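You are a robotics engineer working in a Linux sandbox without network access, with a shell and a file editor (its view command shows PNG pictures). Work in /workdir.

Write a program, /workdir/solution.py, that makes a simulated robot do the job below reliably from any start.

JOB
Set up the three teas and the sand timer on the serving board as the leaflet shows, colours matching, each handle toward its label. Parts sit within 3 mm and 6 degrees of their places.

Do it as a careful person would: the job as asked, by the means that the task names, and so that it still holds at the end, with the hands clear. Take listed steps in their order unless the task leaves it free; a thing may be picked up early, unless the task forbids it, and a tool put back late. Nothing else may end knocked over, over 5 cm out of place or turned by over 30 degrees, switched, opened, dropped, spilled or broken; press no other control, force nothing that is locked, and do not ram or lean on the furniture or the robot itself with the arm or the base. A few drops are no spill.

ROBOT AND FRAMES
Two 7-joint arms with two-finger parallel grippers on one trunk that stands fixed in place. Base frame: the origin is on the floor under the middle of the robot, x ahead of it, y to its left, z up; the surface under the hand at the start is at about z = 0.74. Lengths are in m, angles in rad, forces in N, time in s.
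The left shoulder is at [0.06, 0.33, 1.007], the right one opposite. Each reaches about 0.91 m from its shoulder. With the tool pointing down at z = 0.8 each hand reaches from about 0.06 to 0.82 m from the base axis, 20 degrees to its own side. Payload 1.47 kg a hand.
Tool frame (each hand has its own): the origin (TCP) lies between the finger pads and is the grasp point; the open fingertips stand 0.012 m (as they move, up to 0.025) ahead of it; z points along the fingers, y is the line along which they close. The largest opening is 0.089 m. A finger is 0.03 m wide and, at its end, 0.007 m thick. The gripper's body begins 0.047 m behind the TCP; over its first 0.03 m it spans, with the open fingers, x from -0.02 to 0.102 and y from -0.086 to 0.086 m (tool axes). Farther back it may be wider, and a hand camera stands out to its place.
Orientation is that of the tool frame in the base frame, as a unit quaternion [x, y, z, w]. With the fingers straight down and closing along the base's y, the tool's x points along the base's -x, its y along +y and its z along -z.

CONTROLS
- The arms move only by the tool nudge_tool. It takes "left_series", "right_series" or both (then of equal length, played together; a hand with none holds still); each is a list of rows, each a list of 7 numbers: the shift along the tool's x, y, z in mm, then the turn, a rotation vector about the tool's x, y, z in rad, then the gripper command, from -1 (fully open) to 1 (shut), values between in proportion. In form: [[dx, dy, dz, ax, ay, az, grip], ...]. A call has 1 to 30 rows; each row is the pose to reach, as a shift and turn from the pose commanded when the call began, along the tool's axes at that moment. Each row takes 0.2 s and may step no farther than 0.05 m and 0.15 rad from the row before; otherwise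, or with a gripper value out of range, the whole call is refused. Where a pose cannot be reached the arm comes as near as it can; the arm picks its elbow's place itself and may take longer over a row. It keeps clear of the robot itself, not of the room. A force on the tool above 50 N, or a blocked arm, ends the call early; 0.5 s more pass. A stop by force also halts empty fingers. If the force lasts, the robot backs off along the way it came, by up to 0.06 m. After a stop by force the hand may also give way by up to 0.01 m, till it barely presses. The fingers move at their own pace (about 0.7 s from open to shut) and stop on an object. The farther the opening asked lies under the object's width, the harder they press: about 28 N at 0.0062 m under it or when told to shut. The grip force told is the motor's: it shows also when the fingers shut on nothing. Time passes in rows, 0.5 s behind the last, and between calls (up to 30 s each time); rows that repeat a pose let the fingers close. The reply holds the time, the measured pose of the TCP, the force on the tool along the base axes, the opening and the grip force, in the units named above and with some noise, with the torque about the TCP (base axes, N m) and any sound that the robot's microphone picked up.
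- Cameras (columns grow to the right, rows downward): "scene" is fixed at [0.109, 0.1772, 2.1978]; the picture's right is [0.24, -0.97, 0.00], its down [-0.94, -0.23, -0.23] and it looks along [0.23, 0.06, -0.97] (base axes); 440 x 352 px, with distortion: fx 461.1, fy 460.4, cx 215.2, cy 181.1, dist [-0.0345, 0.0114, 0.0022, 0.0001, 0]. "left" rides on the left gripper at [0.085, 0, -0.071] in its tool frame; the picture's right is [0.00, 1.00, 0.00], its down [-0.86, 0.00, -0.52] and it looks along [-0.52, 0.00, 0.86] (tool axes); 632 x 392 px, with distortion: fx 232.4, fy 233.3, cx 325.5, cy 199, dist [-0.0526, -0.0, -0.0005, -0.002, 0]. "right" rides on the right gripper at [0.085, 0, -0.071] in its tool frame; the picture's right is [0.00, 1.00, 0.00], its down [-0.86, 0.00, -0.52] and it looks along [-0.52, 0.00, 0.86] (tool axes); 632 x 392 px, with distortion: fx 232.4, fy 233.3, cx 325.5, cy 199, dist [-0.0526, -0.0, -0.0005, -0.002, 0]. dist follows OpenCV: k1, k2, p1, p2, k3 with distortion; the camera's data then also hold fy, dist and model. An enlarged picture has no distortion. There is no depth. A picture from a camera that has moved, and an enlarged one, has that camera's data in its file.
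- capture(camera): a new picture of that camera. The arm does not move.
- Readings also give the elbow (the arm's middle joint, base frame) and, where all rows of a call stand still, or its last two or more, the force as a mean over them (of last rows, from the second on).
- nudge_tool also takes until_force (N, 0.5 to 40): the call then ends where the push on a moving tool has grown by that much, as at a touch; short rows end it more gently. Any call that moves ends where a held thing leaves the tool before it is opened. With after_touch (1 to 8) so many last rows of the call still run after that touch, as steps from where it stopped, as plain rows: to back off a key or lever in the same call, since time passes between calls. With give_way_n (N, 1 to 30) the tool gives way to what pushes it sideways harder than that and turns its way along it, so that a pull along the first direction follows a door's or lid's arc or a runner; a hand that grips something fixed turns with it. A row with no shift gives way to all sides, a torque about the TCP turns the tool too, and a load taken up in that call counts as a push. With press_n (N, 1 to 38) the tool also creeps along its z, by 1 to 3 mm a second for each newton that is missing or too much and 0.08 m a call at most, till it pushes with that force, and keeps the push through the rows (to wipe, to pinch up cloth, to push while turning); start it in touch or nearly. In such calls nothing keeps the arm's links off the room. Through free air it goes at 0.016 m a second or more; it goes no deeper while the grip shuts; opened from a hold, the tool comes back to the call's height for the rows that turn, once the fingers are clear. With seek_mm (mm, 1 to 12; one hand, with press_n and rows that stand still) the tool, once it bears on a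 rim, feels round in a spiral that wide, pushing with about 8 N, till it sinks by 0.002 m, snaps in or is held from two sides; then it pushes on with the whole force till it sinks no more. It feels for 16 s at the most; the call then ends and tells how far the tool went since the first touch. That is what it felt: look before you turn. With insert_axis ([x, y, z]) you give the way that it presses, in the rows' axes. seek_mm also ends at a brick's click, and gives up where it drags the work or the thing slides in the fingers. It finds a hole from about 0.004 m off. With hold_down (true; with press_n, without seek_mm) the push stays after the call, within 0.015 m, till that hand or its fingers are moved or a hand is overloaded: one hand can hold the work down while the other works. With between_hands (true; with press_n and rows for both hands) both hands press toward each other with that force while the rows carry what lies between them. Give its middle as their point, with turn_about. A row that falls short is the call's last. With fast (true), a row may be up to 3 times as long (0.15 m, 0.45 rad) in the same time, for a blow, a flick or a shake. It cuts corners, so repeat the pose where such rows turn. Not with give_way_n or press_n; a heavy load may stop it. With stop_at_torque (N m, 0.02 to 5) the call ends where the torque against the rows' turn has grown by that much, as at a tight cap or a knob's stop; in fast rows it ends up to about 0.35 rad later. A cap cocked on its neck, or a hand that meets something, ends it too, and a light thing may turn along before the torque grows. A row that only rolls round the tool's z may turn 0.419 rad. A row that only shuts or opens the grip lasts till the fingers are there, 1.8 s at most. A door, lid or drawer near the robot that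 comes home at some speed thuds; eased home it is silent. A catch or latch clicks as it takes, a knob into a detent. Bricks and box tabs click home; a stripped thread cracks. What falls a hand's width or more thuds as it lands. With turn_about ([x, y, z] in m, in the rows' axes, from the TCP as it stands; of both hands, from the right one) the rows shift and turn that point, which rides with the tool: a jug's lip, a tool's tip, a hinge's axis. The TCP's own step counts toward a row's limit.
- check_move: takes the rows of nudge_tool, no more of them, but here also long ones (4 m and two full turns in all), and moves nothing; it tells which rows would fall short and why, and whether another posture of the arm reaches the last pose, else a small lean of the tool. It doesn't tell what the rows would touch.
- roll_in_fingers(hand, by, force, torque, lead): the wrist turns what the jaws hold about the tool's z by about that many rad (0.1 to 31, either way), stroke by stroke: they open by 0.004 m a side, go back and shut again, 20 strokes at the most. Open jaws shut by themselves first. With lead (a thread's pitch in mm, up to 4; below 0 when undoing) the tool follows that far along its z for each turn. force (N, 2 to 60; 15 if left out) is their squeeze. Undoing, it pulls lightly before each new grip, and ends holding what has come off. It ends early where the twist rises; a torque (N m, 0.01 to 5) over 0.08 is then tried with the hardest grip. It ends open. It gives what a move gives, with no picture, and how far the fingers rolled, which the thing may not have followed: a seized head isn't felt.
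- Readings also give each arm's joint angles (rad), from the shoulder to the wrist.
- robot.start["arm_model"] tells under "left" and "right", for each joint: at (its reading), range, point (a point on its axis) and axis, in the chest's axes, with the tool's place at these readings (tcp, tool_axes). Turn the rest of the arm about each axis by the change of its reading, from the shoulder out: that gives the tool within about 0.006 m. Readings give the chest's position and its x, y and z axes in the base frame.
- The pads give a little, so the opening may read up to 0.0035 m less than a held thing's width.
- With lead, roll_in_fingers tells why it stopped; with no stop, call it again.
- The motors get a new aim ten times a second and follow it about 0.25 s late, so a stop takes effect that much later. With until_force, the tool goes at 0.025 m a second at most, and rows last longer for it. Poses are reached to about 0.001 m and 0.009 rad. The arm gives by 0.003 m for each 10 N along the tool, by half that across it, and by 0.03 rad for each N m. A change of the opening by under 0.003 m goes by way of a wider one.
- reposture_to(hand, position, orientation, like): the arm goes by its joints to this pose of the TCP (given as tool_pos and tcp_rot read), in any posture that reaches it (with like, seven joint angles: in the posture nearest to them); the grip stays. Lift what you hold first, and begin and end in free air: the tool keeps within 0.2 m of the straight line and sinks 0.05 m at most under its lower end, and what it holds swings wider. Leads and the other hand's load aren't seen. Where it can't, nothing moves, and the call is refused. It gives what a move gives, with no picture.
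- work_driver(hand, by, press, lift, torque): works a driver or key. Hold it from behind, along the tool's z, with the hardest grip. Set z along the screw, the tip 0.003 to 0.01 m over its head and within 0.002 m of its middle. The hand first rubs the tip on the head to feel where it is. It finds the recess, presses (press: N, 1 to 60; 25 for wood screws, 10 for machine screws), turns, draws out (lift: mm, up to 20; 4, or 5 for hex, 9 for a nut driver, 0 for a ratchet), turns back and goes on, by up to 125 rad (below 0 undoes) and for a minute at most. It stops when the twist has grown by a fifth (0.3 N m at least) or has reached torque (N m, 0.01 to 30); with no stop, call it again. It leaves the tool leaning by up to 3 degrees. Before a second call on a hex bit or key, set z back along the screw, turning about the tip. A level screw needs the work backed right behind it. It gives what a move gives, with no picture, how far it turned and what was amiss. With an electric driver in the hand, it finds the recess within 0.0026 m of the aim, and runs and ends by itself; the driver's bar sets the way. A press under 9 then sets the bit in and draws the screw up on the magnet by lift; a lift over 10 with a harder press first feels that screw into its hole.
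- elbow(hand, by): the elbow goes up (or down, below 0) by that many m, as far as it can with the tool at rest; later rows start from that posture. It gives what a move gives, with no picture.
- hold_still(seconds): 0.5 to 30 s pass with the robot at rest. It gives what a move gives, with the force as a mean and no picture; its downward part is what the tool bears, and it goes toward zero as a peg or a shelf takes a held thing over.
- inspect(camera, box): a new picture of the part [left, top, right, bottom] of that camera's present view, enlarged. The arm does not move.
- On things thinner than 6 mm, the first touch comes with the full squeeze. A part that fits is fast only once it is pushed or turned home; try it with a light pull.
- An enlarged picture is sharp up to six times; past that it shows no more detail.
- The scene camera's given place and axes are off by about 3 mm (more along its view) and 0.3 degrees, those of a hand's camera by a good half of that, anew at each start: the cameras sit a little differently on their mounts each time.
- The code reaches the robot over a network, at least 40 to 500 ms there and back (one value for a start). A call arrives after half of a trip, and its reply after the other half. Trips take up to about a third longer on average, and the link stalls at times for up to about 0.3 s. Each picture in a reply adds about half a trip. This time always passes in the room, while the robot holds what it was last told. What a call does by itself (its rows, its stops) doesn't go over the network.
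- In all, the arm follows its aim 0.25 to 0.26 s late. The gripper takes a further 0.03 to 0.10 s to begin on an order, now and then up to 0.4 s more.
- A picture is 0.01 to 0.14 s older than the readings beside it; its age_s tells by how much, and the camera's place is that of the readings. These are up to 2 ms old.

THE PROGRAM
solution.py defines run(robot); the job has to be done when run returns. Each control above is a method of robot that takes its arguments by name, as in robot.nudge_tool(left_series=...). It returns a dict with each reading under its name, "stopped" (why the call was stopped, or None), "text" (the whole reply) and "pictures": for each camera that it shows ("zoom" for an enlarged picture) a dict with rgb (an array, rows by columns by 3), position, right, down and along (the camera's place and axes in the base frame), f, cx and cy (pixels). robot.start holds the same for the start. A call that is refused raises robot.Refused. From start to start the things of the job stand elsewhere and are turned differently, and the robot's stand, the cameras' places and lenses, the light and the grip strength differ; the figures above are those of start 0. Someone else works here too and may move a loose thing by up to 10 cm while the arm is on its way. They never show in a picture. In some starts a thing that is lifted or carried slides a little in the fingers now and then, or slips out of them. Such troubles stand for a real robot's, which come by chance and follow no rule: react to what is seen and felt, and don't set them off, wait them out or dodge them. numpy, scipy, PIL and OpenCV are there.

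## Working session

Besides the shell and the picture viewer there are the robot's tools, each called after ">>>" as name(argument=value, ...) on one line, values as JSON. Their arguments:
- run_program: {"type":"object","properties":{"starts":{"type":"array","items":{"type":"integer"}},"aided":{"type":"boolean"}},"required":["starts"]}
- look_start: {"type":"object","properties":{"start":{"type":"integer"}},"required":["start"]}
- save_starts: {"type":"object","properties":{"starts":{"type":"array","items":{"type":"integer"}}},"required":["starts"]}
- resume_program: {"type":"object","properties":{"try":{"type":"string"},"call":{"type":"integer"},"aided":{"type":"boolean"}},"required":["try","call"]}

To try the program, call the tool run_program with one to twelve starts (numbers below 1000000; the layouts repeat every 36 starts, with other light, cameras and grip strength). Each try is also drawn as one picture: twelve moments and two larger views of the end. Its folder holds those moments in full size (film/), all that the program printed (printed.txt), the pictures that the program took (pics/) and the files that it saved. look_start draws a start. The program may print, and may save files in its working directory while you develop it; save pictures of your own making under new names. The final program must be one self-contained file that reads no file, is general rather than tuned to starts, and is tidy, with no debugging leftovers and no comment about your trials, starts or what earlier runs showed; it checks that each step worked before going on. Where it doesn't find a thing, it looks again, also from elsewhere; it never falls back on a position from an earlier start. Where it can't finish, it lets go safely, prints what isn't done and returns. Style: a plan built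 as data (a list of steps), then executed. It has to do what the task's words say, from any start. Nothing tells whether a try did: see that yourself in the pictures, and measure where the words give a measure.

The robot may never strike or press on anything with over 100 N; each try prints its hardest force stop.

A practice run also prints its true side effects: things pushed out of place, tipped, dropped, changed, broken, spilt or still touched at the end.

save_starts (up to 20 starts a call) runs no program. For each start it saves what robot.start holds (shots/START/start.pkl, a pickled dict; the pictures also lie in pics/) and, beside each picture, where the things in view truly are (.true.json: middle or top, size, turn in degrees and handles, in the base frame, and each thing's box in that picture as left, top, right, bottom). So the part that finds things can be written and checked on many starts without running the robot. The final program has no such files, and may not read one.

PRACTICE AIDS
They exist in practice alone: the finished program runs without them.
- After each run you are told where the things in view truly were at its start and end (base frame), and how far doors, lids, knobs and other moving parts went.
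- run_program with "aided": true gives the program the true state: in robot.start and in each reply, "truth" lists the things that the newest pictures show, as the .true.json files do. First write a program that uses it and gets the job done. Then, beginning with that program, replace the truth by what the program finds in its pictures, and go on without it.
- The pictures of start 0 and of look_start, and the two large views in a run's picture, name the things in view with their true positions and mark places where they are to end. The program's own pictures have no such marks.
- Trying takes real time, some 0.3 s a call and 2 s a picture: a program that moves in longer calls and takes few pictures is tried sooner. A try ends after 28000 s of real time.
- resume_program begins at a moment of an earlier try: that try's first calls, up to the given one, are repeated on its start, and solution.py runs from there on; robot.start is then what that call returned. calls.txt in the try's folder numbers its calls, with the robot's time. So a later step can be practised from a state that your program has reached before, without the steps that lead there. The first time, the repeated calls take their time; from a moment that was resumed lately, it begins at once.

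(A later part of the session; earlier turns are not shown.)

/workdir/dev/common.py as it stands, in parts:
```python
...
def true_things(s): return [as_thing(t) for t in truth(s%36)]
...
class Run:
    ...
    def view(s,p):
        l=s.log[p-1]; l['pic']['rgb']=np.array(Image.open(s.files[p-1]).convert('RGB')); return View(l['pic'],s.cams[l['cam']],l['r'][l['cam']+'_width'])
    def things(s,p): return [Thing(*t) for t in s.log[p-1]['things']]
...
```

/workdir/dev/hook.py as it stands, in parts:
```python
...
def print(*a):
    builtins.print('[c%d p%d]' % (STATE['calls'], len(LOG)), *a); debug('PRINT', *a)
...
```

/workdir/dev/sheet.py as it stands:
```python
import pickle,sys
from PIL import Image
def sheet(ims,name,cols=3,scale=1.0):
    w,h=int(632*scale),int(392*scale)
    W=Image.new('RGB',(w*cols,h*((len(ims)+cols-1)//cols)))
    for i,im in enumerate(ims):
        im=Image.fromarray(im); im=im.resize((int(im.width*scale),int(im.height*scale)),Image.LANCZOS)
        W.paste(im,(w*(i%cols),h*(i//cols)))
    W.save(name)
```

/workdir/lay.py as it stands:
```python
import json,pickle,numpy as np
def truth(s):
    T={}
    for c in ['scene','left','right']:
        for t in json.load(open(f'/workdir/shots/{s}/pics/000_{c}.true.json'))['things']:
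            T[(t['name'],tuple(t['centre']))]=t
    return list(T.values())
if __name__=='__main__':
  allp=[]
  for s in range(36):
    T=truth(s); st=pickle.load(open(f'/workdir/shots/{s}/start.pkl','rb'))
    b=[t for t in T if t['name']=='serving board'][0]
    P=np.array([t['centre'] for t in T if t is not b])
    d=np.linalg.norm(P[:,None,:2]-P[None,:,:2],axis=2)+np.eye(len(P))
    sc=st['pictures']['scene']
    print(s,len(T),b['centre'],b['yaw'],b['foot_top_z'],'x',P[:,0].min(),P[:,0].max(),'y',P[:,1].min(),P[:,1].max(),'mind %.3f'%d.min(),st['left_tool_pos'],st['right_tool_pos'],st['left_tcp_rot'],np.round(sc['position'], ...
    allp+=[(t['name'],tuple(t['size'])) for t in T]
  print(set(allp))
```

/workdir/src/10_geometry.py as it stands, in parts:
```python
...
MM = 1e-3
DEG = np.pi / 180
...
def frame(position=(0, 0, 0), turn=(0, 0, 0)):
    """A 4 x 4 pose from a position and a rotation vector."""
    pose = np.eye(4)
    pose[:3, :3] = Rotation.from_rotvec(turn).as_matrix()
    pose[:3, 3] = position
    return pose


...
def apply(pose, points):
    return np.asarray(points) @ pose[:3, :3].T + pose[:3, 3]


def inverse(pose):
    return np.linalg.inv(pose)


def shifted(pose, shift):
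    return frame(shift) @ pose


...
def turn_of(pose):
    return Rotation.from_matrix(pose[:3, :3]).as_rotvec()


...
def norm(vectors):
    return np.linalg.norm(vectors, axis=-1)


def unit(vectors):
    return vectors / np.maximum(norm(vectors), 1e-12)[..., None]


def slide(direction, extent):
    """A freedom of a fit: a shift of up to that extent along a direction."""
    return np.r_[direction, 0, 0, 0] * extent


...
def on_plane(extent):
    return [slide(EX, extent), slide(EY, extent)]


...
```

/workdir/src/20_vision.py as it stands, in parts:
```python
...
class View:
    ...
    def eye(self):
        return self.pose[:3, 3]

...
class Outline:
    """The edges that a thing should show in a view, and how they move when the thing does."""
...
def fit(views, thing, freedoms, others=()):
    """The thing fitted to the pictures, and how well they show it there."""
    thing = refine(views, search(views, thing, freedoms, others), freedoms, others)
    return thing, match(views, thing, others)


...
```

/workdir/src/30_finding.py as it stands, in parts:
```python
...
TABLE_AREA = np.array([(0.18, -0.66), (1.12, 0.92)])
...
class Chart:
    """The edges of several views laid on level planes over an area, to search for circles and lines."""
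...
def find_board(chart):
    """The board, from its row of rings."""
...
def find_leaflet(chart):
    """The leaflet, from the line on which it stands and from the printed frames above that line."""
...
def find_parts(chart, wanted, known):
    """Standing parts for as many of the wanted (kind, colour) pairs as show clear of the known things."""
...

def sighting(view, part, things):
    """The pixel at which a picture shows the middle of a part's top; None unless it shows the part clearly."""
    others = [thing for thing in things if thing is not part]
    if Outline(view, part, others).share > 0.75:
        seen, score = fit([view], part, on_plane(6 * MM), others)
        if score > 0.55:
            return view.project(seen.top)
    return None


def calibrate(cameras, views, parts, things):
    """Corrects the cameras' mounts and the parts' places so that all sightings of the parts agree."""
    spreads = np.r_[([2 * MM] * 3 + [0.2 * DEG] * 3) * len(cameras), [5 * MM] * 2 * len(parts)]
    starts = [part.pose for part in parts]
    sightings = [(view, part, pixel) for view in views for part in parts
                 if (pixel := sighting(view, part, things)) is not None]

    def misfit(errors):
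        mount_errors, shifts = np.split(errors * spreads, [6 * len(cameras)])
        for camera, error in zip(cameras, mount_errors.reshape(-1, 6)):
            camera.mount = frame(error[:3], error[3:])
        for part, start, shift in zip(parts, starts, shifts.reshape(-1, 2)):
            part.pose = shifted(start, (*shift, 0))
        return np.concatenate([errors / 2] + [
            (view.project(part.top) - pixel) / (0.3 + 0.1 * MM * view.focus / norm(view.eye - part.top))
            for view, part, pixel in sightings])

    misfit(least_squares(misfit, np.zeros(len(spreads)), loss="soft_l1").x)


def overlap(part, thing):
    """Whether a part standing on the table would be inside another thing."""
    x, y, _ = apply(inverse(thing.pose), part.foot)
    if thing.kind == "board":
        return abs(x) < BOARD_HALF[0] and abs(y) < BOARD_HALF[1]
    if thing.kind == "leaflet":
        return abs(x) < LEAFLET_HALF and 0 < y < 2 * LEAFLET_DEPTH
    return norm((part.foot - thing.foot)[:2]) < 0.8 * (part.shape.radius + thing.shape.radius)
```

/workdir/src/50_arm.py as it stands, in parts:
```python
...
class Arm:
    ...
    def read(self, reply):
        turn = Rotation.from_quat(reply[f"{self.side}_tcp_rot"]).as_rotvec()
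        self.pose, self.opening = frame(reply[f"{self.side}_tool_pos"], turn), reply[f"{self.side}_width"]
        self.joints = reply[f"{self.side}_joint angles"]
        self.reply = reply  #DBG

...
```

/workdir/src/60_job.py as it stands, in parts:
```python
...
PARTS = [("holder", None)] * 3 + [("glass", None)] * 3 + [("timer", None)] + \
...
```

```bash
cd /workdir; ls runs/015_start13; grep -v '^ ' runs/015_start13/debug.txt | cut -c1-170 | sed -n 1,200p
```

```text
calls.txt
debug.txt
film
film.png
log.pkl
pics
printed.txt
solution.py
[c40 p8 t59] found 15
[c124 p20 t222] mount [-0.72  1.32  0.09] [-0.05  0.12  0.16]
[c124 p20 t222] mount [ 0.29 -0.83  2.73] [-0.02  0.04 -0.08]
[c124 p20 t222] holder on ring 1 left cost 0.0 tilt 0 [0.506 0.554 0.74 ]
[c133 p22 t256]       handle -0.9 0.70
[c133 p22 t256]       truth pre-grasp est-true [ 0.65 -0.29  0.  ] tilt 0 yaw -0.4
[c135 p22 t263]    gripped 0.0593 pose err [-0.01 -0.23 -0.38]
[c137 p23 t266]    in hand w 0.0593 [-0.73 -0.16 -2.07] pitch 0.0 0.75
[c137 p23 t266]       handle -0.1 0.56
[c137 p23 t266]       truth in hand est-true [-0.34 -0.64 -1.64] tilt 0 yaw -0.5
[c144 p25 t277]    in hand w 0.0593 [ 0.04  0.05 -0.07] pitch 0.0 0.62
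[c144 p25 t277]       handle 0.1 0.56
[c144 p25 t277]       truth in hand est-true [-0.45  0.05 -2.22] tilt 0 yaw 0.4
[c149 p25 t286]    entry err [-0.2  -0.66  8.85]
[c150 p25 t290]    touch [-0.4  -0.26 -1.95] stop
[c153 p26 t294]       handle 0.1 0.66
[c153 p26 t294]    seated True vs ring [0.3  0.08 0.  ] turn 0.1
[c153 p26 t294]       truth seated est-true [ 0.42 -0.51  0.  ] tilt 0 yaw 0.6
[c154 p26 t297] holder on ring 2 left cost 0.4 tilt 0 [0.475 0.371 0.74 ]
[c164 p28 t314]       handle 0.1 0.57
[c164 p28 t314]       truth pre-grasp est-true [-0.4  -0.55  0.  ] tilt 0 yaw 0.0
[c166 p28 t320]    gripped 0.0592 pose err [0.02 0.04 0.02]
[c168 p29 t323]    in hand w 0.0592 [-0.376 -0.105 -0.912] pitch -0.4 0.58
[c168 p29 t323]       handle 0.1 0.33
[c168 p29 t323]       truth in hand est-true [-0.5  -0.08 -0.5 ] tilt 0 yaw -0.0
[c179 p31 t340]    in hand w 0.0592 [-0.26  0.   -1.04] pitch 0.3 0.62
[c179 p31 t340]       handle 0.1 0.51
[c179 p31 t340]       truth in hand est-true [-0.25 -0.11 -2.03] tilt 0 yaw -0.3
[c184 p31 t348]    entry err [ 0.07 -0.82  8.95]
[c185 p31 t352]    touch [ 0.27 -0.92 -1.85] stop
[c188 p32 t356]       handle 0.6 0.64
[c188 p32 t356]    seated True vs ring [ 0.996 -0.612  0.   ] turn 0.5
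[c188 p32 t356]       truth seated est-true [0.728 0.173 0.   ] tilt 0 yaw 0.3
[c189 p32 t359] holder on ring 3 right cost 0.3 tilt 0 [ 0.677 -0.196  0.74 ]
[c204 p34 t384]       handle -0.8 0.66
[c204 p34 t384]       truth pre-grasp est-true [0.5  0.17 0.  ] tilt 0 yaw 0.1
[c206 p34 t391]    gripped 0.0592 pose err [-0.04 -0.47  0.32]
[c208 p35 t394]    in hand w 0.0592 [-0.32 -0.24  0.11] pitch 0.0 0.67
[c208 p35 t394]       handle 0.0 0.31
[c208 p35 t394]       truth in hand est-true [-0.37 -0.53 -0.22] tilt 0 yaw 0.1
[c216 p37 t406]    in hand w 0.0592 [ 0.1   0.06 -0.09] pitch 0.0 0.61
[c216 p37 t406]       handle 0.2 0.30
[c216 p37 t406]       truth in hand est-true [0.48 0.51 0.22] tilt 0 yaw 0.3
[c221 p37 t415]    entry err [0.31 0.01 8.12]
[c222 p37 t418]    touch [-0.1   0.33  0.21] stop
[c225 p38 t423]       handle 0.1 0.56
[c225 p38 t423]    seated True vs ring [-0.18  0.42  0.  ] turn 0.1
[c225 p38 t423]       truth seated est-true [ 0.09 -0.28  0.  ] tilt 0 yaw 0.4
[c226 p38 t426] glass on ring 1 left cost 0.0 tilt 0 [ 0.44  -0.131  0.74 ]
[c242 p40 t459]       truth pre-grasp est-true [-0.15 -0.01  0.  ] tilt 0 
[c244 p40 t465]    gripped 0.0573 pose err [-0.35  0.11  0.35]
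[c246 p41 t468]    in hand w 0.0573 [-0.56 -0.26 -1.77] pitch 0.0 0.77
[c246 p41 t468]       truth in hand est-true [-0.24 -0.28 -1.73] tilt 0 
[c253 p43 t478]    in hand w 0.0573 [ 0.05  0.01 -0.04] pitch 0.0 0.70
[c253 p43 t478]       truth in hand est-true [-0.88 -0.22 -2.14] tilt 0 
[c258 p43 t486]    entry err [-0.04 -0.04 49.19]
[c260 p43 t494]    touch [-0.07  0.58 -1.81] stop
[c263 p44 t498]    seated True vs ring [ 1.99 -0.55  0.  ] turn 0.0
[c263 p44 t498]       truth seated est-true [ 1.12 -1.13  0.  ] tilt 0 
[c264 p44 t500] glass on ring 2 left cost 0.0 tilt 0 [0.69  0.495 0.74 ]
[c270 p46 t510]       truth pre-grasp est-true [0.24 0.07 0.  ] tilt 0 
[c272 p46 t516]    gripped 0.0572 pose err [-0.04  0.43  0.05]
[c274 p47 t519]    in hand w 0.0572 [-0.56 -0.   -1.95] pitch -0.0 0.78
[c274 p47 t519]       truth in hand est-true [-0.02 -0.25 -1.46] tilt 0 
[c281 p49 t529]    in hand w 0.0572 [0.04 0.02 0.01] pitch 0.0 0.68
[c281 p49 t529]       truth in hand est-true [-0.4  -0.05 -1.87] tilt 0 
[c286 p49 t537]    entry err [ 0.09 -0.75 49.66]
[c288 p49 t544]    touch [ 0.84 -0.88 -1.64] stop
[c291 p50 t549]    seated True vs ring [ 1.46 -2.82  0.  ] turn 0.0
[c291 p50 t549]       truth seated est-true [ 0.63 -1.83  0.  ] tilt 0 
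[c292 p50 t551] PRINT glass on ring 2: the glass does not sit right
[c294 p50 t554] glass on ring 2 left cost 0.0 tilt 0 [0.572 0.14  0.768]
[c300 p52 t560]       glass moved [ 0.1  -0.26] score 0.42 share 0.75
[c300 p52 t560]       truth pre-grasp est-true [ 1.11 -0.84  0.  ] tilt 0 
[c302 p52 t567]    gripped 0.0573 pose err [ 0.09 -0.06 -0.45]
[c304 p53 t569]    in hand w 0.0573 [-1.77 -0.35 -1.8 ] pitch 0.0 0.70
[c304 p53 t569]       truth in hand est-true [-0.08 -0.06 -1.69] tilt 0 
[c311 p55 t577]    in hand w 0.0573 [ 0.02  0.02 -0.04] pitch 0.0 0.65
[c311 p55 t577]       truth in hand est-true [-0.23  0.52 -1.36] tilt 0 
[c316 p55 t585]    entry err [-0.14  0.56 49.76]
[c318 p55 t593]    touch [ 0.76 -0.04 -1.84] stop
[c321 p56 t598]    seated True vs ring [ 3.09 -1.41  0.  ] turn 0.0
[c321 p56 t598]       truth seated est-true [ 1.73 -0.98  0.  ] tilt 0 
[c322 p56 t600] PRINT glass on ring 2: the glass does not sit right
[c324 p56 t603] glass on ring 2 left cost 0.0 tilt 0 [0.572 0.141 0.768]
[c330 p58 t609]       glass moved [-0.14 -1.94] score 0.44 share 0.74
[c330 p58 t609]       truth pre-grasp est-true [ 1.34 -2.21  0.  ] tilt 0 
[c332 p58 t616]    gripped 0.0571 pose err [ 0.06 -0.29  0.25]
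[c334 p59 t618]    in hand w 0.0571 [-2.41 -0.25 -1.93] pitch 0.1 0.68
[c334 p59 t618]       truth in hand est-true [-0.71  0.13 -1.9 ] tilt 0 
[c341 p61 t626]    in hand w 0.0571 [-0.03  0.   -0.07] pitch 0.0 0.71
[c341 p61 t626]       truth in hand est-true [-0.86  0.1  -1.49] tilt 0 
[c346 p61 t634]    entry err [ 0.41 -0.18 48.82]
[c348 p61 t641]    touch [ 0.31  0.32 -1.68] stop
[c351 p62 t646]    seated True vs ring [ 2.28 -0.4   0.  ] turn 0.0
[c351 p62 t646]       truth seated est-true [ 1.59 -1.12  0.  ] tilt 0 
[c352 p62 t648] glass on ring 3 right cost 0.0 tilt 0 [ 0.688 -0.313  0.74 ]
[c365 p64 t669]       truth pre-grasp est-true [ 0.02  -0.702  0.   ] tilt 0 
[c367 p64 t676]    gripped 0.0569 pose err [-0.82  -0.398  0.55 ]
[c369 p65 t679]    in hand w 0.0569 [0.14 0.23 0.07] pitch 0.1 0.83
[c369 p65 t679]       truth in hand est-true [-0.37 -0.12 -0.25] tilt 0 
[c377 p67 t690]    in hand w 0.0569 [ 0.19  0.05 -0.03] pitch 0.0 0.68
[c377 p67 t690]       truth in hand est-true [-0.46  0.15 -0.27] tilt 0 
[c382 p67 t699]    entry err [ 1.97 -0.6  49.84]
[c384 p67 t706]    touch [0.997 0.165 0.237] stop
[c387 p68 t711]    seated True vs ring [0.07 0.38 0.  ] turn 0.0
[c387 p68 t711]       truth seated est-true [-0.01  0.1   0.  ] tilt 0 
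[c388 p68 t713] black strainer on ring 1 left cost 0.0 tilt 0 [ 0.349 -0.25   0.74 ]
[c404 p70 t744]       black strainer moved [-0.34 -0.36] score 0.43 share 1.00
[c404 p70 t744]       truth pre-grasp est-true [-0.32 -1.78  0.5 ] tilt 0 
[c406 p70 t749]    gripped 0.0507 pose err [ 0.318 -0.619 -0.72 ]
[c408 p71 t752]    in hand w 0.0507 [-0.75 -0.27 -1.17] pitch -0.0 0.56
[c408 p71 t752]       truth in hand est-true [ 0.08 -0.03 -1.07] tilt 0 
[c415 p73 t763]    in hand w 0.0507 [-0.26 -0.06 -0.41] pitch -0.0 0.58
[c415 p73 t763]       truth in hand est-true [-0.63 -0.26 -1.84] tilt 0 
[c420 p73 t772]    entry err [ 0.38 -0.49 46.52]
[c422 p73 t779]    touch [ 1.11  0.89 -1.69] stop
[c425 p74 t783]    seated True vs ring [ 1.97 -0.27  0.  ] turn 0.0
[c425 p74 t783]       truth seated est-true [ 1.1  -0.74  0.5 ] tilt 0 
[c426 p74 t785] green strainer on ring 2 left cost 0.0 tilt 0 [0.339 0.385 0.74 ]
[c433 p76 t796]       truth pre-grasp est-true [ 1.22 -0.55  0.5 ] tilt 0 
[c435 p76 t801]    gripped 0.0512 pose err [ 0.076  0.854 -0.12 ]
[c437 p77 t804]    in hand w 0.0512 [-1.43 -0.22 -1.97] pitch -0.1 0.70
[c437 p77 t804]       truth in hand est-true [-0.72 -0.52 -1.3 ] tilt 0 
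[c446 p79 t816]    in hand w 0.0512 [ 0.08  0.03 -0.01] pitch 0.1 0.64
[c446 p79 t816]       truth in hand est-true [ 0.03 -0.47 -1.86] tilt 0 
[c451 p79 t824]    entry err [ 0.75  0.   46.11]
[c453 p79 t831]    touch [ 0.15 -0.2  -1.69] stop
[c456 p80 t835]    seated True vs ring [ 1.51 -2.21  0.  ] turn 0.0
[c456 p80 t835]       truth seated est-true [ 1.19 -0.82  0.5 ] tilt 0 
[c457 p80 t837] PRINT green strainer on ring 2: the green strainer does not sit right
[c459 p80 t840] green strainer on ring 2 left cost 0.0 tilt 0 [0.571 0.141 0.821]
[c465 p82 t846]       green strainer moved [ 0.36 -0.27] score 0.46 share 0.81
[c465 p82 t846]       truth pre-grasp est-true [ 1.49 -1.09  0.5 ] tilt 0 
[c467 p82 t851]    gripped 0.0511 pose err [ 0.11 -1.31 -0.32]
[c469 p83 t853]    in hand w 0.0511 [-2.23 -0.44 -1.69] pitch -0.3 0.63
[c469 p83 t853]       truth in hand est-true [-0.36  0.64 -1.96] tilt 1 
[c476 p85 t860]    in hand w 0.0511 [-0.15  0.02 -0.09] pitch -0.1 0.65
[c476 p85 t860]       truth in hand est-true [-0.27 -0.18 -2.53] tilt 0 
[c481 p85 t869]    entry err [-0.1   0.17 47.29]
[c483 p85 t876]    touch [ 0.3   0.07 -2.01] None
[c486 p86 t880]    seated True vs ring [ 1.36 -2.07  0.  ] turn 0.0
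[c486 p86 t880]       truth seated est-true [ 1.12 -1.25  0.5 ] tilt 0 
[c487 p86 t882] pink strainer on ring 3 right cost 0.0 tilt 0 [ 0.504 -0.272  0.74 ]
[c501 p88 t906]       truth pre-grasp est-true [-0.01 -0.48  0.5 ] tilt 0 
[c503 p88 t911]    gripped 0.0506 pose err [-0.19 -0.12  0.38]
[c505 p89 t914]    in hand w 0.0506 [-0.64 -0.12  0.22] pitch -0.2 0.79
[c505 p89 t914]       truth in hand est-true [0.1  0.3  0.37] tilt 0 
[c513 p91 t926]    in hand w 0.0506 [ 0.2   0.08 -0.01] pitch 0.1 0.69
[c513 p91 t926]       truth in hand est-true [-0.14 -0.35 -0.16] tilt 0 
[c518 p91 t934]    entry err [-0.37 -0.26 46.2 ]
[c520 p91 t941]    touch [-0.27  0.14 -0.2 ] stop
[c523 p92 t945]    seated True vs ring [0.02 0.15 0.  ] turn 0.0
[c523 p92 t945]       truth seated est-true [-0.37 -0.02  0.5 ] tilt 0 
[c524 p92 t947] black lid on ring 1 left cost 0.0 tilt 0 [0.408 0.159 0.74 ]
[c538 p94 t975]       black lid moved [ 0.14 -0.26] score 0.44 share 0.88
[c538 p94 t975]       truth pre-grasp est-true [ 1.07 -0.51  0.5 ] tilt 0 
[c540 p94 t980]    gripped 0.015 pose err [ 0.73  -0.087  0.173]
[c542 p95 t983]    in hand w 0.015 [-1.93 -0.28 -0.02] pitch -0.0 0.47
[c542 p95 t983]       truth in hand est-true [-0.35  0.   -0.28] tilt 0 
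[c549 p97 t992]    in hand w 0.015 [ 0.09 -0.    0.07] pitch 0.0 0.53
[c549 p97 t992]       truth in hand est-true [-0.51 -0.12 -0.07] tilt 0 
[c554 p97 t1000]    entry err [ 0.56 -0.13  8.04]
[c555 p97 t1003]    touch [ 0.55 -0.06 -0.06] stop
[c558 p98 t1007]    seated True vs ring [ 1.73 -0.4   0.  ] turn 0.0
[c558 p98 t1007]       truth seated est-true [ 0.62 -0.56  0.5 ] tilt 0 
[c559 p98 t1009] green lid on ring 2 left cost 0.0 tilt 0 [0.322 0.041 0.74 ]
[c565 p100 t1021]       green lid moved [ 0.64 -0.34] score 0.50 share 0.90
[c565 p100 t1021]       truth pre-grasp est-true [ 1.13 -1.19  0.5 ] tilt 0 
[c567 p100 t1027]    gripped 0.015 pose err [-0.835  0.89  -0.527]
[c569 p101 t1030]    in hand w 0.015 [-3.11 -0.27 -3.88] pitch 4.0 0.55
[c569 p101 t1030]       truth in hand est-true [-1.56  1.3  -4.38] tilt 0 
[c576 p103 t1039]    in hand w 0.015 [ 0.09 -0.13 -0.06] pitch 0.0 0.48
[c576 p103 t1039]       truth in hand est-true [-2.23  1.01 -3.94] tilt 4 
[c581 p103 t1047]    entry err [0.69 0.52 8.3 ]
[c582 p103 t1051]    touch [ 0.29 -0.58 -2.6 ] stop
[c585 p104 t1055]    seated True vs ring [-0.29 -1.39  0.  ] turn 0.0
[c585 p104 t1055]       truth seated est-true [ 0.34 -0.22  0.5 ] tilt 0 
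[c586 p104 t1057] pink lid on ring 3 right cost 0.0 tilt 0 [0.343 0.264 0.74 ]
[c602 p106 t1089]       truth pre-grasp est-true [0.47 0.32 0.5 ] tilt 0 
[c604 p106 t1094]    gripped 0.0147 pose err [ 0.13  0.28 -0.23]
[c606 p107 t1097]    in hand w 0.0147 [-0.12 -0.09 -0.06] pitch -0.1 0.63
[c606 p107 t1097]       truth in hand est-true [-0.15  0.12 -0.16] tilt 0 
[c613 p109 t1107]    in hand w 0.0147 [ 0.11 -0.04  0.03] pitch -0.1 0.58
[c613 p109 t1107]       truth in hand est-true [-0.01 -0.23 -0.42] tilt 0 
[c618 p109 t1114]    entry err [ 0.46 -0.    8.07]
[c619 p109 t1118]    touch [ 0.49  0.28 -0.13] stop
[c622 p110 t1122]    seated True vs ring [ 0.44 -0.16  0.  ] turn 0.0
[c622 p110 t1122]       truth seated est-true [0.59 0.18 0.5 ] tilt 0 
[c623 p110 t1124] timer on ring 4 right cost 0.1 tilt -5 [ 0.419 -0.398  0.74 ]
[c631 p112 t1137]       truth pre-grasp est-true [-0.55 -0.06  0.  ] tilt 0 
[c633 p112 t1142]    gripped 0.0314 pose err [ 0.61 -0.49 -0.03]
[c635 p113 t1145]    in hand w 0.0314 [0.35 0.44 0.14] pitch -0.0 0.60
[c635 p113 t1145]       truth in hand est-true [-0.17 -0.11 -0.25] tilt 0 
[c644 p115 t1158]    in hand w 0.0314 [ 0.1 -0.1  0.1] pitch -0.0 0.54
[c644 p115 t1158]       truth in hand est-true [ 0.43  0.68 -0.45] tilt 0 
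[c649 p115 t1166]    entry err [-0.9   0.79  9.05]
[c650 p115 t1170]    touch [-0.903  0.187  0.349] stop
[c653 p116 t1174]    seated True vs ring [-0.64  0.46  0.  ] turn 0.0
[c653 p116 t1174]       truth seated est-true [0.26 0.13 0.  ] tilt 0 
```

```bash
cd /workdir; cat dev/cal.py dev/common.py dev/show.py; for s in 4 33 9; do grep -E 'mount|found|STOP|SHORT|PRINT|relay|seek|cost|TEXT|cpu' runs/015_start$s/debug.txt | cut -c1-200; done
```

```text
from common import *
for run in sys.argv[1:]:
    R=Run(run); old={k:c.mount.copy() for k,c in R.cams.items()}
    n=next(p for p in range(9,40) if any(R.log[p-1]['pic'].get('dist',[0])))-1
    for c in R.cams.values(): c.mount=np.eye(4)
    views=[R.view(p) for p in range(1,n+1)]; chart=Chart(views[:8],TABLE_AREA); things=[find_board(chart),find_leaflet(chart)]; things+=find_parts(chart,PARTS,things)
    marks=[t for t in things if t.kind in('strainer','lid','glass')]
    for _ in range(2): calibrate(list(R.cams.values()),views,marks,things)
    e=[(v.project(t.top)-px)*norm(v.eye-t.top)/v.focus/MM for v in views for t in marks if (px:=sighting(v,t,things)) is not None]
    far=[norm(x) for x in e]; TT=true_things(int(R.dir.split('start')[1]))
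    err=np.array([min((t.foot-u.foot for u in TT if u.kind==t.kind),key=norm) for t in marks])/MM
    print(run,n,len(things),'res med %.2f'%np.median(far),'est-true',err.mean(0)[:2].round(2),err.std(0)[:2].round(2))
    for k,c in R.cams.items(): print('   ',k,(c.mount[:3,3]/MM).round(2),(turn_of(c.mount)/DEG).round(2),'old',(old[k][:3,3]/MM).round(2),(turn_of(old[k])/DEG).round(2),'on hand',((c.on_hand-CAMERA_ON_HAND)[:3,3]/MM).round(2),(turn_of(c.on_hand@inverse(CAMERA_ON_HAND))/DEG).round(2))
    pickle.dump({k:c.mount for k,c in R.cams.items()},open(R.dir+'/mounts.pkl','wb'))
import os,sys,glob,pickle,json,time
sys.path.insert(0,'/workdir')
exec(''.join(open(f).read() for f in sorted(glob.glob('/workdir/src/*.py'))))
from lay import truth
from sheet import sheet
np.set_printoptions(suppress=True,linewidth=170,precision=4)
KIND={'glass holder':'holder','tea glass':'glass','sand timer':'timer','serving board':'board','tea leaflet':'leaflet'}
def as_thing(t):
    n=t['name']; k=KIND.get(n,'lid' if 'lid' in n else 'strainer'); a=np.radians(t['yaw'])
    p=np.array([*t['centre'][:2],t['foot_top_z'][0]]); T=upright(p,a)
    if k=='holder': T=T@frame([0,.0153,0])
    if k=='leaflet': T=T@frame([0,-.0965,0])
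    return Thing(k,T,n.split()[0] if k in('lid','strainer') else None)
def true_things(s): return [as_thing(t) for t in truth(s%36)]
def log_hand(l): c=l['cam']; return frame(l['r'][c+'_tool_pos'],Rotation.from_quat(l['r'][c+'_tcp_rot']).as_rotvec())
def draw(view,things,others=(),s=1,gain=1.5):
    im=cv2.resize(np.clip(view.rgb*gain,0,255).astype('u1'),None,fx=s,fy=s,interpolation=cv2.INTER_CUBIC)
    for t in things:
        o=Outline(view,t,[x for x in others if x is not t],('body','handle') if t.kind=='holder' else ('body',))
        for p in o.pixels: cv2.circle(im,tuple(np.round(((p+.5)*s-.5)*16).astype(int)),10,(0,255,255),-1,cv2.LINE_AA,4)
    return im
from PIL import Image
class Run:
    def __init__(s,d):
        d=sorted(glob.glob(f'/workdir/runs/{d}*'))[0]; P=pickle.load(open(d+'/log.pkl','rb')); s.log=P['log']; s.mounts={k:v.copy() for k,v in P['mounts'].items()}; s.dir=d
        s.files=[f for f in sorted(glob.glob(d+'/pics/*.png'),key=lambda f:int(f.split('/')[-1].split('_')[0])) if '/000_' not in f]
        assert len(s.files)==len(s.log),(len(s.files),len(s.log))
        s.cams={k:Camera() for k in s.mounts}
        for l in s.log: s.cams[l['cam']].compare(given_pose(l['pic']),log_hand(l))
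        if os.path.exists(d+'/mounts.pkl'): s.mounts=pickle.load(open(d+'/mounts.pkl','rb'))
        for k in s.cams: s.cams[k].mount=s.mounts[k]
    def view(s,p):
        l=s.log[p-1]; l['pic']['rgb']=np.array(Image.open(s.files[p-1]).convert('RGB')); return View(l['pic'],s.cams[l['cam']],l['r'][l['cam']+'_width'])
    def things(s,p): return [Thing(*t) for t in s.log[p-1]['things']]
    def load(s,p): return [Thing(*t) for t in s.log[p-1]['load']]
    def truth(s,p):
        T=s.log[p-1]['truth']; return T['things'] if isinstance(T,dict) else T
from common import *
def show(items,path='/workdir/v/a.png',cols=2,gain=1.2):
    ims=[]
    for R,p,mark in items:
        v=R.view(p); T=R.things(p); L=R.load(p)
        im=draw(v,(L+[t for t in T if t and t.kind in mark]) if mark is not None else [],[t for t in T+L if t],gain=gain)
        ims.append(cv2.resize(im,(632,392)))
    while len(ims)%cols: ims.append(ims[0]*0)
    Image.fromarray(np.vstack([np.hstack(ims[i:i+cols]) for i in range(0,len(ims),cols)])).save(path)
if __name__=='__main__':
    R=Run(sys.argv[1]); show([(R,int(a.rstrip('m')),('holder','glass','strainer','lid','timer','board') if a.endswith('m') else None) for a in sys.argv[2:]])
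[c42 p8 t50] found 15
[c94 p16 t146] mount [ 0.244 -0.736 -0.867] [-0.21  0.29  0.  ]
[c94 p16 t146] mount [ 0.11  1.53 -1.95] [ 0.01 -0.04 -0.09]
[c94 p16 t146] holder on ring 1 left cost 0.9 tilt 25 [0.795 0.509 0.74 ]
[c130 p22 t210] holder on ring 2 left cost 0.4 tilt 0 [0.506 0.531 0.74 ]
[c171 p28 t266] holder on ring 3 right cost 0.7 tilt 20 [ 0.584 -0.28   0.74 ]
[c211 p34 t322] glass on ring 1 left cost 0.2 tilt 15 [ 0.683 -0.049  0.74 ]
[c247 p40 t384] glass on ring 2 left cost 0.0 tilt 0 [0.64  0.508 0.74 ]
[c275 p46 t425] glass on ring 3 left cost 0.0 tilt 5 [ 0.434 -0.234  0.74 ]
[c305 p52 t469] black strainer on ring 1 left cost 0.0 tilt 0 [ 0.451 -0.106  0.74 ]
[c333 p58 t510] green strainer on ring 2 left cost 0.0 tilt 0 [0.599 0.686 0.74 ]
[c362 p64 t552] pink strainer on ring 3 left cost 0.0 tilt 0 [ 0.589 -0.065  0.74 ]
[c391 p70 t592] black lid on ring 1 left cost 0.0 tilt 0 [0.406 0.41  0.74 ]
[c418 p76 t630] green lid on ring 2 left cost 0.0 tilt 5 [0.738 0.258 0.74 ]
[c445 p82 t666] pink lid on ring 3 left cost 0.0 tilt 0 [0.463 0.194 0.74 ]
[c472 p88 t702] timer on ring 4 left cost 0.0 tilt 0 [0.428 0.269 0.74 ]
[c504 p94 t749] cpu 96.516318405
[c41 p8 t46] found 15
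[c92 p16 t139] mount [-0.18 -0.81 -1.39] [-0.14  0.09  0.04]
[c92 p16 t139] mount [ 0.41  1.64 -1.25] [ 0.02  0.1  -0.12]
[c92 p16 t139] relay holder on ring 1 right cost 2.5 tilt 30 [ 0.84  -0.078  0.74 ] [0.434 0.07  0.74 ]
[c130 p21 t222] holder on ring 1 left cost 0.0 tilt 5 [0.434 0.072 0.74 ]
[c170 p27 t281] relay holder on ring 2 left cost 2.8 tilt 30 [0.817 0.628 0.74 ] [ 0.463 -0.019  0.74 ]
[c201 p32 t349] holder on ring 2 left cost 0.4 tilt 5 [ 0.463 -0.018  0.74 ]
[c236 p38 t398] holder on ring 3 left cost 0.4 tilt 5 [0.518 0.65  0.74 ]
[c270 p44 t448] glass on ring 1 left cost 0.0 tilt 5 [0.663 0.556 0.74 ]
[c298 p50 t490] glass on ring 2 left cost 0.0 tilt 5 [ 0.467 -0.138  0.74 ]
[c328 p56 t537] glass on ring 3 left cost 0.1 tilt 10 [0.689 0.034 0.74 ]
[c358 p62 t577] black strainer on ring 1 left cost 1.7 tilt 35 [ 0.716 -0.171  0.74 ]
[c388 p68 t619] green strainer on ring 2 left cost 14.8 tilt 50 [0.921 0.491 0.74 ]
[c418 p74 t660] pink strainer on ring 3 left cost 0.1 tilt 5 [0.511 0.117 0.74 ]
[c449 p80 t699] black lid on ring 1 left cost 0.0 tilt 5 [0.443 0.5   0.74 ]
[c480 p86 t738] green lid on ring 2 left cost 0.0 tilt 5 [0.576 0.383 0.74 ]
[c507 p92 t773] pink lid on ring 3 left cost 0.0 tilt 5 [0.492 0.244 0.74 ]
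[c534 p98 t810] PRINT pink lid on ring 3: the pink lid does not sit right
[c536 p98 t812] pink lid on ring 3 left cost 0.0 tilt 5 [0.733 0.218 0.873]
[c563 p104 t840] timer on ring 4 left cost 0.5 tilt 15 [ 0.575 -0.06   0.74 ]
[c599 p110 t890] cpu 134.902516752
[c42 p8 t56] found 15
[c99 p16 t166] mount [-0.12 -0.39 -1.75] [-0.3  -0.07 -0.08]
[c99 p16 t166] mount [ 0.93 -1.85  0.69] [-0.04  0.07 -0.13]
[c99 p16 t166] holder on ring 1 left cost 0.1 tilt 0 [0.433 0.204 0.74 ]
[c140 p22 t238] relay holder on ring 2 left cost 4.9 tilt 55 [0.823 0.608 0.74 ] [0.374 0.413 0.74 ]
[c171 p27 t315] holder on ring 2 left cost 0.4 tilt 0 [0.374 0.413 0.74 ]
[c208 p33 t373] holder on ring 3 left cost 0.9 tilt 15 [ 0.704 -0.053  0.74 ]
[c243 p39 t428] glass on ring 1 left cost 0.1 tilt 10 [ 0.487 -0.221  0.74 ]
[c278 p45 t486] glass on ring 2 left cost 0.0 tilt 0 [ 0.57  -0.085  0.74 ]
[c306 p51 t533] glass on ring 3 left cost 0.0 tilt 0 [0.435 0.585 0.74 ]
[c338 p57 t584] black strainer on ring 1 left cost 0.0 tilt 0 [0.316 0.043 0.74 ]
[c366 p63 t628] green strainer on ring 2 left cost 0.1 tilt 10 [0.676 0.658 0.74 ]
[c394 p69 t673] pink strainer on ring 3 left cost 0.0 tilt 0 [ 0.349 -0.133  0.74 ]
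[c425 p75 t722] black lid on ring 1 left cost 0.0 tilt 0 [0.507 0.436 0.74 ]
[c453 p81 t765] green lid on ring 2 left cost 0.0 tilt 0 [0.421 0.069 0.74 ]
[c481 p87 t808] pink lid on ring 3 left cost 0.0 tilt 0 [0.334 0.127 0.74 ]
[c511 p93 t853] timer on ring 4 left cost 0.0 tilt 0 [0.353 0.303 0.74 ]
[c547 p99 t909] cpu 116.57596816
```

```bash
cd /workdir/dev; cat > t19.py <<'E'
from common import *
R=Run(sys.argv[1]); n=int(sys.argv[2])
for p in range(1,n+1):
    v=R.view(p); T=R.things(n+1); marks=[t for t in T if t.kind in('strainer','lid','glass')]
    out=[]
    for t in marks:
        others=[x for x in T if x is not t]
        sh=Outline(v,t,others).share
        if sh>.5:
            seen,sc=fit([v],t,on_plane(6*MM),others)
            out.append('%s sh%.2f sc%.2f d%.0f %s'%(t.kind[:3],sh,sc,norm(v.eye-t.top)/MM,((seen.foot-t.foot)[:2]/MM).round(1)))
    print(p,R.log[p-1]['cam'],' | '.join(out))
E
python t19.py 015_start13 20; python show.py 015_start13 13m 14m 17m 18m 19m 20m
```

```text
1 left lid sh1.00 sc0.79 d557 [-0.   0.3] | lid sh1.00 sc0.81 d489 [-0.3  0. ] | lid sh1.00 sc0.73 d496 [0.1 0.8] | str sh1.00 sc0.82 d465 [ 0.3 -0.3]
2 left gla sh1.00 sc0.75 d452 [ 0.5 -0.6]
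3 left gla sh1.00 sc0.76 d411 [-0.2  0.7]
4 left lid sh1.00 sc0.79 d593 [ 0.1 -0.2] | str sh1.00 sc0.65 d506 [-0.1  0.4]
5 right lid sh1.00 sc0.79 d597 [ 0.1 -0.3] | gla sh1.00 sc0.79 d434 [-0.1  0.1] | str sh1.00 sc0.86 d442 [-0.3 -0.2] | str sh1.00 sc0.83 d455 [ 0.4 -0.4]
6 right gla sh1.00 sc0.80 d407 [ 0.  -0.4]
7 right gla sh0.87 sc0.81 d489 [-0.4 -0.3]
8 right lid sh1.00 sc0.81 d492 [ 0.2 -0.2] | lid sh1.00 sc0.80 d552 [0.2 0.1] | gla sh1.00 sc0.82 d421 [-0.1 -0.4] | lid sh1.00 sc0.79 d500 [ 0.1 -0.9] | str sh1.00 sc0.73 d518 [-0.2 -0.4] | str sh0.64 sc0.73 d597 [0.  0.4] | str sh1.00 sc0.65 d517 [-0.4 -0.5]
9 right str sh1.00 sc0.81 d160 [ 0.2 -0.1]
10 right str sh1.00 sc0.80 d195 [0.1 0.1]
11 right str sh1.00 sc0.76 d195 [-0.1 -0.1]
12 right str sh1.00 sc0.82 d160 [ 0.2 -0.1]
13 left str sh1.00 sc0.52 d163 [-0.9  0.1]
14 left str sh1.00 sc0.55 d197 [-1.6 -1.3]
15 left str sh1.00 sc0.67 d196 [ 0.3 -0.2]
16 left str sh1.00 sc0.58 d162 [0.  0.5]
17 left gla sh1.00 sc0.63 d130 [-0.3  0. ]
18 left gla sh1.00 sc0.55 d170 [-1.  -0.9]
19 left gla sh1.00 sc0.67 d173 [0.4 0.1]
20 left gla sh1.00 sc0.66 d131 [-0.1 -0.3]
```

View /workdir/v/a.png

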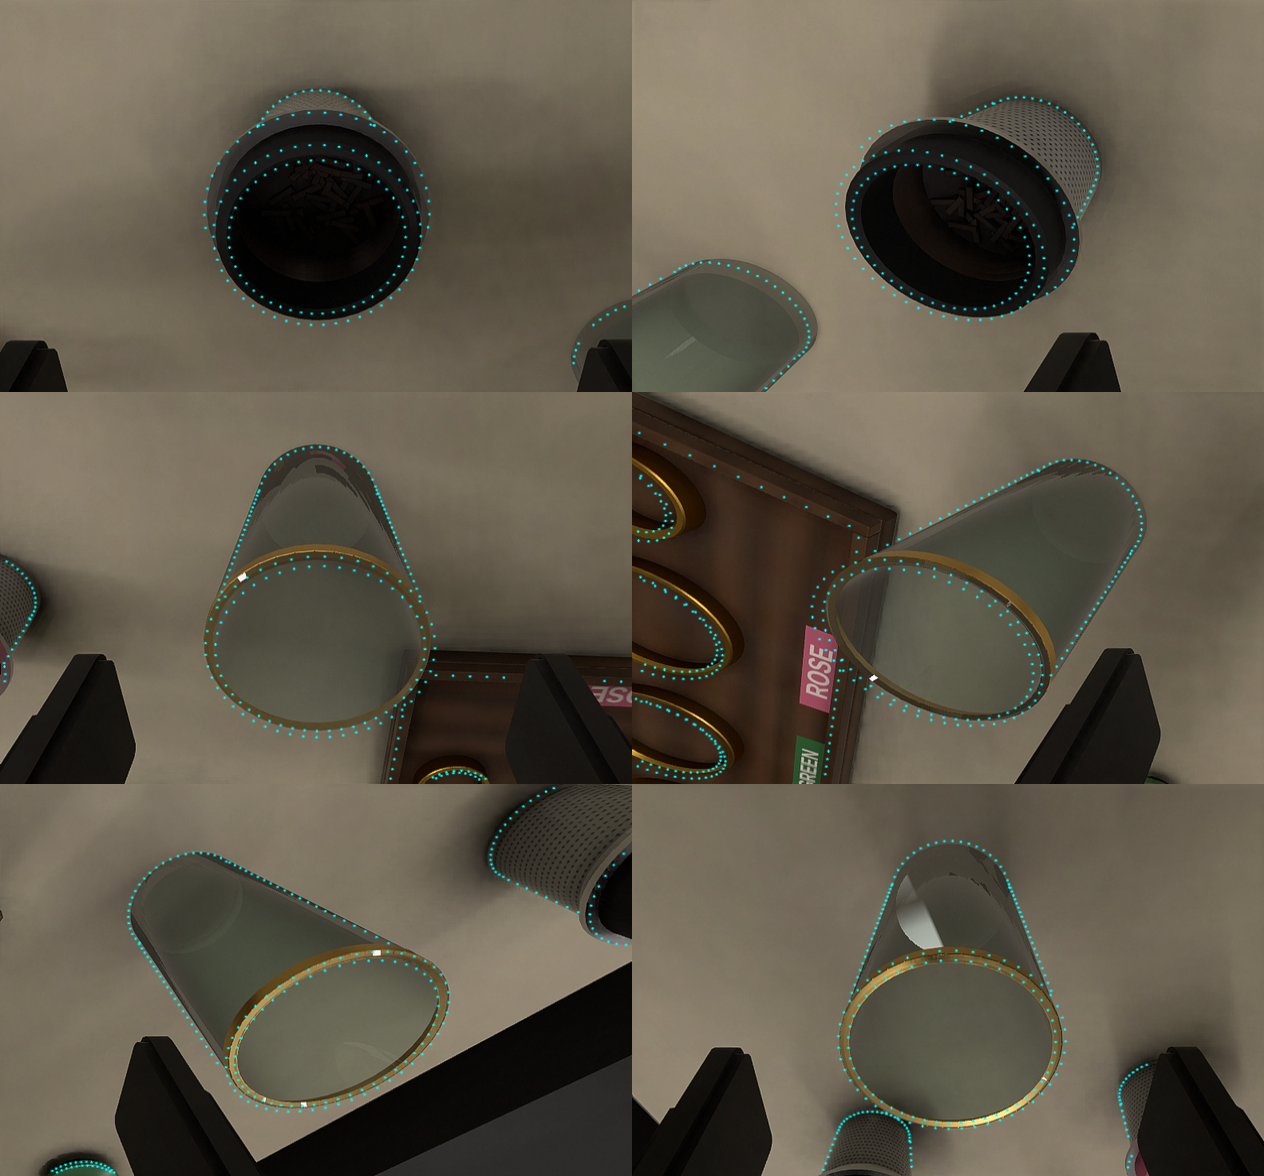

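```bash
cd /workdir; python - <<'E'
import re
p='src/30_finding.py'; s=open(p).read()
old=s[s.index('def sighting('):s.index('def overlap(')]
new='''def sighting(view, part, things):
    """Where, in the camera's frame, a picture shows the middle of a part's top; None unless it shows clearly."""
    others = [thing for thing in things if thing is not part]
    if Outline(view, part, others).share > 0.75:
        seen, score = fit([view], part, on_plane(6 * MM) + [slide(unit(part.top - view.eye), 6 * MM)], others)
        if score > 0.55:
            return apply(inverse(view.pose), seen.top)
    return None


def calibrate(cameras, views, parts, things):
    """Corrects the cameras' mounts and the parts' places so that all sightings of the parts agree."""
    spreads = np.r_[([2 * MM] * 3 + [0.2 * DEG] * 3) * len(cameras), [5 * MM] * 2 * len(parts)]
    starts = [part.pose for part in parts]
    sightings = [(view, part, point) for view in views for part in parts
                 if (point := sighting(view, part, things)) is not None]

    def sighting_misfit(view, part, point):
        gap, distance = apply(inverse(view.pose), part.top) - point, norm(point)
        across = np.cross(gap, unit(point)) / (0.1 * MM + 0.3 * distance / view.focus[0])
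        return np.r_[across, gap @ unit(point) / (0.5 * MM * (distance / 0.15) ** 3)]

    def misfit(errors):
        mount_errors, shifts = np.split(errors * spreads, [6 * len(cameras)])
        for camera, error in zip(cameras, mount_errors.reshape(-1, 6)):
            camera.mount = frame(error[:3], error[3:])
        for part, start, shift in zip(parts, starts, shifts.reshape(-1, 2)):
            part.pose = shifted(start, (*shift, 0))
        return np.concatenate([errors / 2] + list(itertools.starmap(sighting_misfit, sightings)))

    misfit(least_squares(misfit, np.zeros(len(spreads)), loss="soft_l1").x)


'''
open(p,'w').write(s.replace(old,new))
E
cd dev; cat > cal.py <<'E'
from common import *
for run in sys.argv[1:]:
    R=Run(run); old={k:c.mount.copy() for k,c in R.cams.items()}
    n=next(p for p in range(9,40) if any(R.log[p-1]['pic'].get('dist',[0])))-1
    for c in R.cams.values(): c.mount=np.eye(4)
    t0=time.time()
    views=[R.view(p) for p in range(1,n+1)]; chart=Chart(views[:8],TABLE_AREA); things=[find_board(chart),find_leaflet(chart)]; things+=find_parts(chart,PARTS,things)
    marks=[t for t in things if t.kind in('strainer','lid','glass')]
    t1=time.time()
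    for it in range(2):
        calibrate(list(R.cams.values()),views,marks,things)
        first={k:c.mount.copy() for k,c in R.cams.items()} if it==0 else first
    t2=time.time()
    e=np.array([(norm(np.cross(g,unit(px)))/MM,g@unit(px)/MM,norm(px)) for v in views for t in marks if (px:=sighting(v,t,things)) is not None for g in [apply(inverse(v.pose),t.top)-px]])
    TT=true_things(int(R.dir.split('start')[1]))
    err=np.array([min((t.foot-u.foot for u in TT if u.kind==t.kind),key=norm) for t in marks])/MM
    near=e[e[:,2]<.25]
    print(run,n,len(things),'t %.0f %.0f'%(t1-t0,t2-t1),'near res',near[:,0].mean().round(2),'range',near[:,1].round(1),'est-true',err.mean(0)[:2].round(2),err.std(0)[:2].round(2))
    for k,c in R.cams.items(): print('   ',k,(c.mount[:3,3]/MM).round(2),(turn_of(c.mount)/DEG).round(2),'first',(first[k][:3,3]/MM).round(2),'old',(old[k][:3,3]/MM).round(2),(turn_of(old[k])/DEG).round(2))
    pickle.dump({k:c.mount for k,c in R.cams.items()},open(R.dir+'/mounts.pkl','wb'))
E
export OMP_NUM_THREADS=1; (python cal.py 015_start13 015_start4 012_start17 012_start6 > /tmp/a.txt &) ; python cal.py 015_start33 015_start9 012_start34 012_start1 > /tmp/b.txt; sleep 15; cat /tmp/a.txt /tmp/b.txt
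```

```text
015_start13 20 15 t 40 13 near res 0.12 range [-0.  -0.  -0.3 -0.2 -0.2 -0.2  0.1 -0.4 -0.3 -0.3  0.1 -0.1] est-true [0.19 0.03] [0.19 0.39]
    left [-0.77  1.89 -1.69] [-0.07  0.04  0.09] first [-0.73  1.93 -1.67] old [-0.72  1.32  0.09] [-0.05  0.12  0.16]
    right [ 0.41 -1.01  2.68] [-0.07  0.01 -0.13] first [ 0.38 -1.05  2.6 ] old [ 0.29 -0.83  2.73] [-0.02  0.04 -0.08]
015_start4 16 15 t 39 14 near res 0.17 range [-0.3 -0.3 -0.  -0.2  0.4  0.3  0.1 -0. ] est-true [-0.08 -0.01] [0.43 0.26]
    left [ 0.56 -0.55 -0.99] [-0.18  0.21 -0.01] first [ 0.55 -0.56 -1.01] old [ 0.24 -0.74 -0.87] [-0.21  0.29  0.  ]
    right [ 0.04  1.58 -2.2 ] [-0.   -0.03 -0.07] first [ 0.02  1.58 -2.18] old [ 0.11  1.53 -1.95] [ 0.01 -0.04 -0.09]
012_start17 16 15 t 41 15 near res 0.14 range [-0.1 -0.  -0.1 -0.4 -0.  -0.3  0.  -0.1] est-true [0.07 0.02] [0.34 0.35]
    left [-1.86  0.48 -2.15] [-0.16  0.05  0.03] first [-1.86  0.45 -2.18] old [-1.8   0.47 -2.01] [-0.15  0.04  0.03]
    right [-1.61 -0.32 -0.44] [ 0.02 -0.08  0.09] first [-1.62 -0.31 -0.44] old [-1.59 -0.27 -0.37] [ 0.04 -0.08  0.09]
012_start6 16 15 t 38 12 near res 0.1 range [-0.  -0.3  0.   0.2 -0.2  0.   0.2 -0.1] est-true [ 0.07 -0.05] [0.33 0.35]
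    left [-2.43  1.44  0.84] [ 0.13 -0.11  0.1 ] first [-2.41  1.45  0.83] old [-2.52  1.45  0.87] [ 0.13 -0.09  0.12]
    right [-0.93 -1.79 -2.52] [-0.01  0.17 -0.13] first [-0.89 -1.78 -2.51] old [-0.87 -1.79 -2.48] [-0.01  0.16 -0.13]
015_start33 16 15 t 38 11 near res 0.09 range [-0.2  0.   0.2 -0.2  0.   0.2  0.  -0. ] est-true [-0.01 -0.07] [0.39 0.26]
    left [-0.   -0.56 -1.53] [-0.09  0.04 -0.01] first [ 0.01 -0.56 -1.54] old [-0.18 -0.81 -1.39] [-0.14  0.09  0.04]
    right [ 0.56  1.74 -1.2 ] [ 0.03  0.08 -0.14] first [ 0.54  1.76 -1.2 ] old [ 0.41  1.64 -1.25] [ 0.02  0.1  -0.12]
015_start9 16 15 t 39 14 near res 0.1 range [-0.9 -0.2  0.1 -0.1 -0.5  0.   0.1 -0.1  0.1 -0.2] est-true [-0.02  0.01] [0.28 0.24]
    left [-0.03 -0.23 -1.93] [-0.3  -0.09 -0.11] first [-0.06 -0.27 -1.95] old [-0.12 -0.39 -1.75] [-0.3  -0.07 -0.08]
    right [ 0.9  -1.92  0.61] [-0.05  0.08 -0.13] first [ 0.89 -1.93  0.6 ] old [ 0.93 -1.85  0.69] [-0.04  0.07 -0.13]
012_start34 16 15 t 44 15 near res 0.19 range [-0.1 -0.  -0.3 -0.1 -0.3 -0.3  0.3 -0.4] est-true [ 0.02 -0.07] [0.41 0.37]
    left [-1.06 -0.36 -1.01] [0.03 0.13 0.04] first [-1.02 -0.36 -1.  ] old [-1.04 -0.31 -0.87] [0.05 0.12 0.06]
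    right [1.27 1.78 0.95] [0.05 0.24 0.14] first [1.3  1.78 0.94] old [1.3  1.81 1.  ] [0.06 0.23 0.14]
012_start1 16 15 t 38 12 near res 0.13 range [-0.  -0.1  0.2 -0.1 -0.9 -0.1 -0.4  0.  -0.1] est-true [0.04 0.07] [0.42 0.38]
    left [-1.23  0.09 -2.93] [-0.02  0.17 -0.13] first [-1.21  0.1  -2.9 ] old [-1.19  0.05 -2.88] [-0.01  0.16 -0.13]
    right [ 0.83  0.17 -0.13] [0.05 0.1  0.21] first [ 0.84  0.17 -0.12] old [ 0.82  0.12 -0.11] [0.04 0.1  0.21]
```

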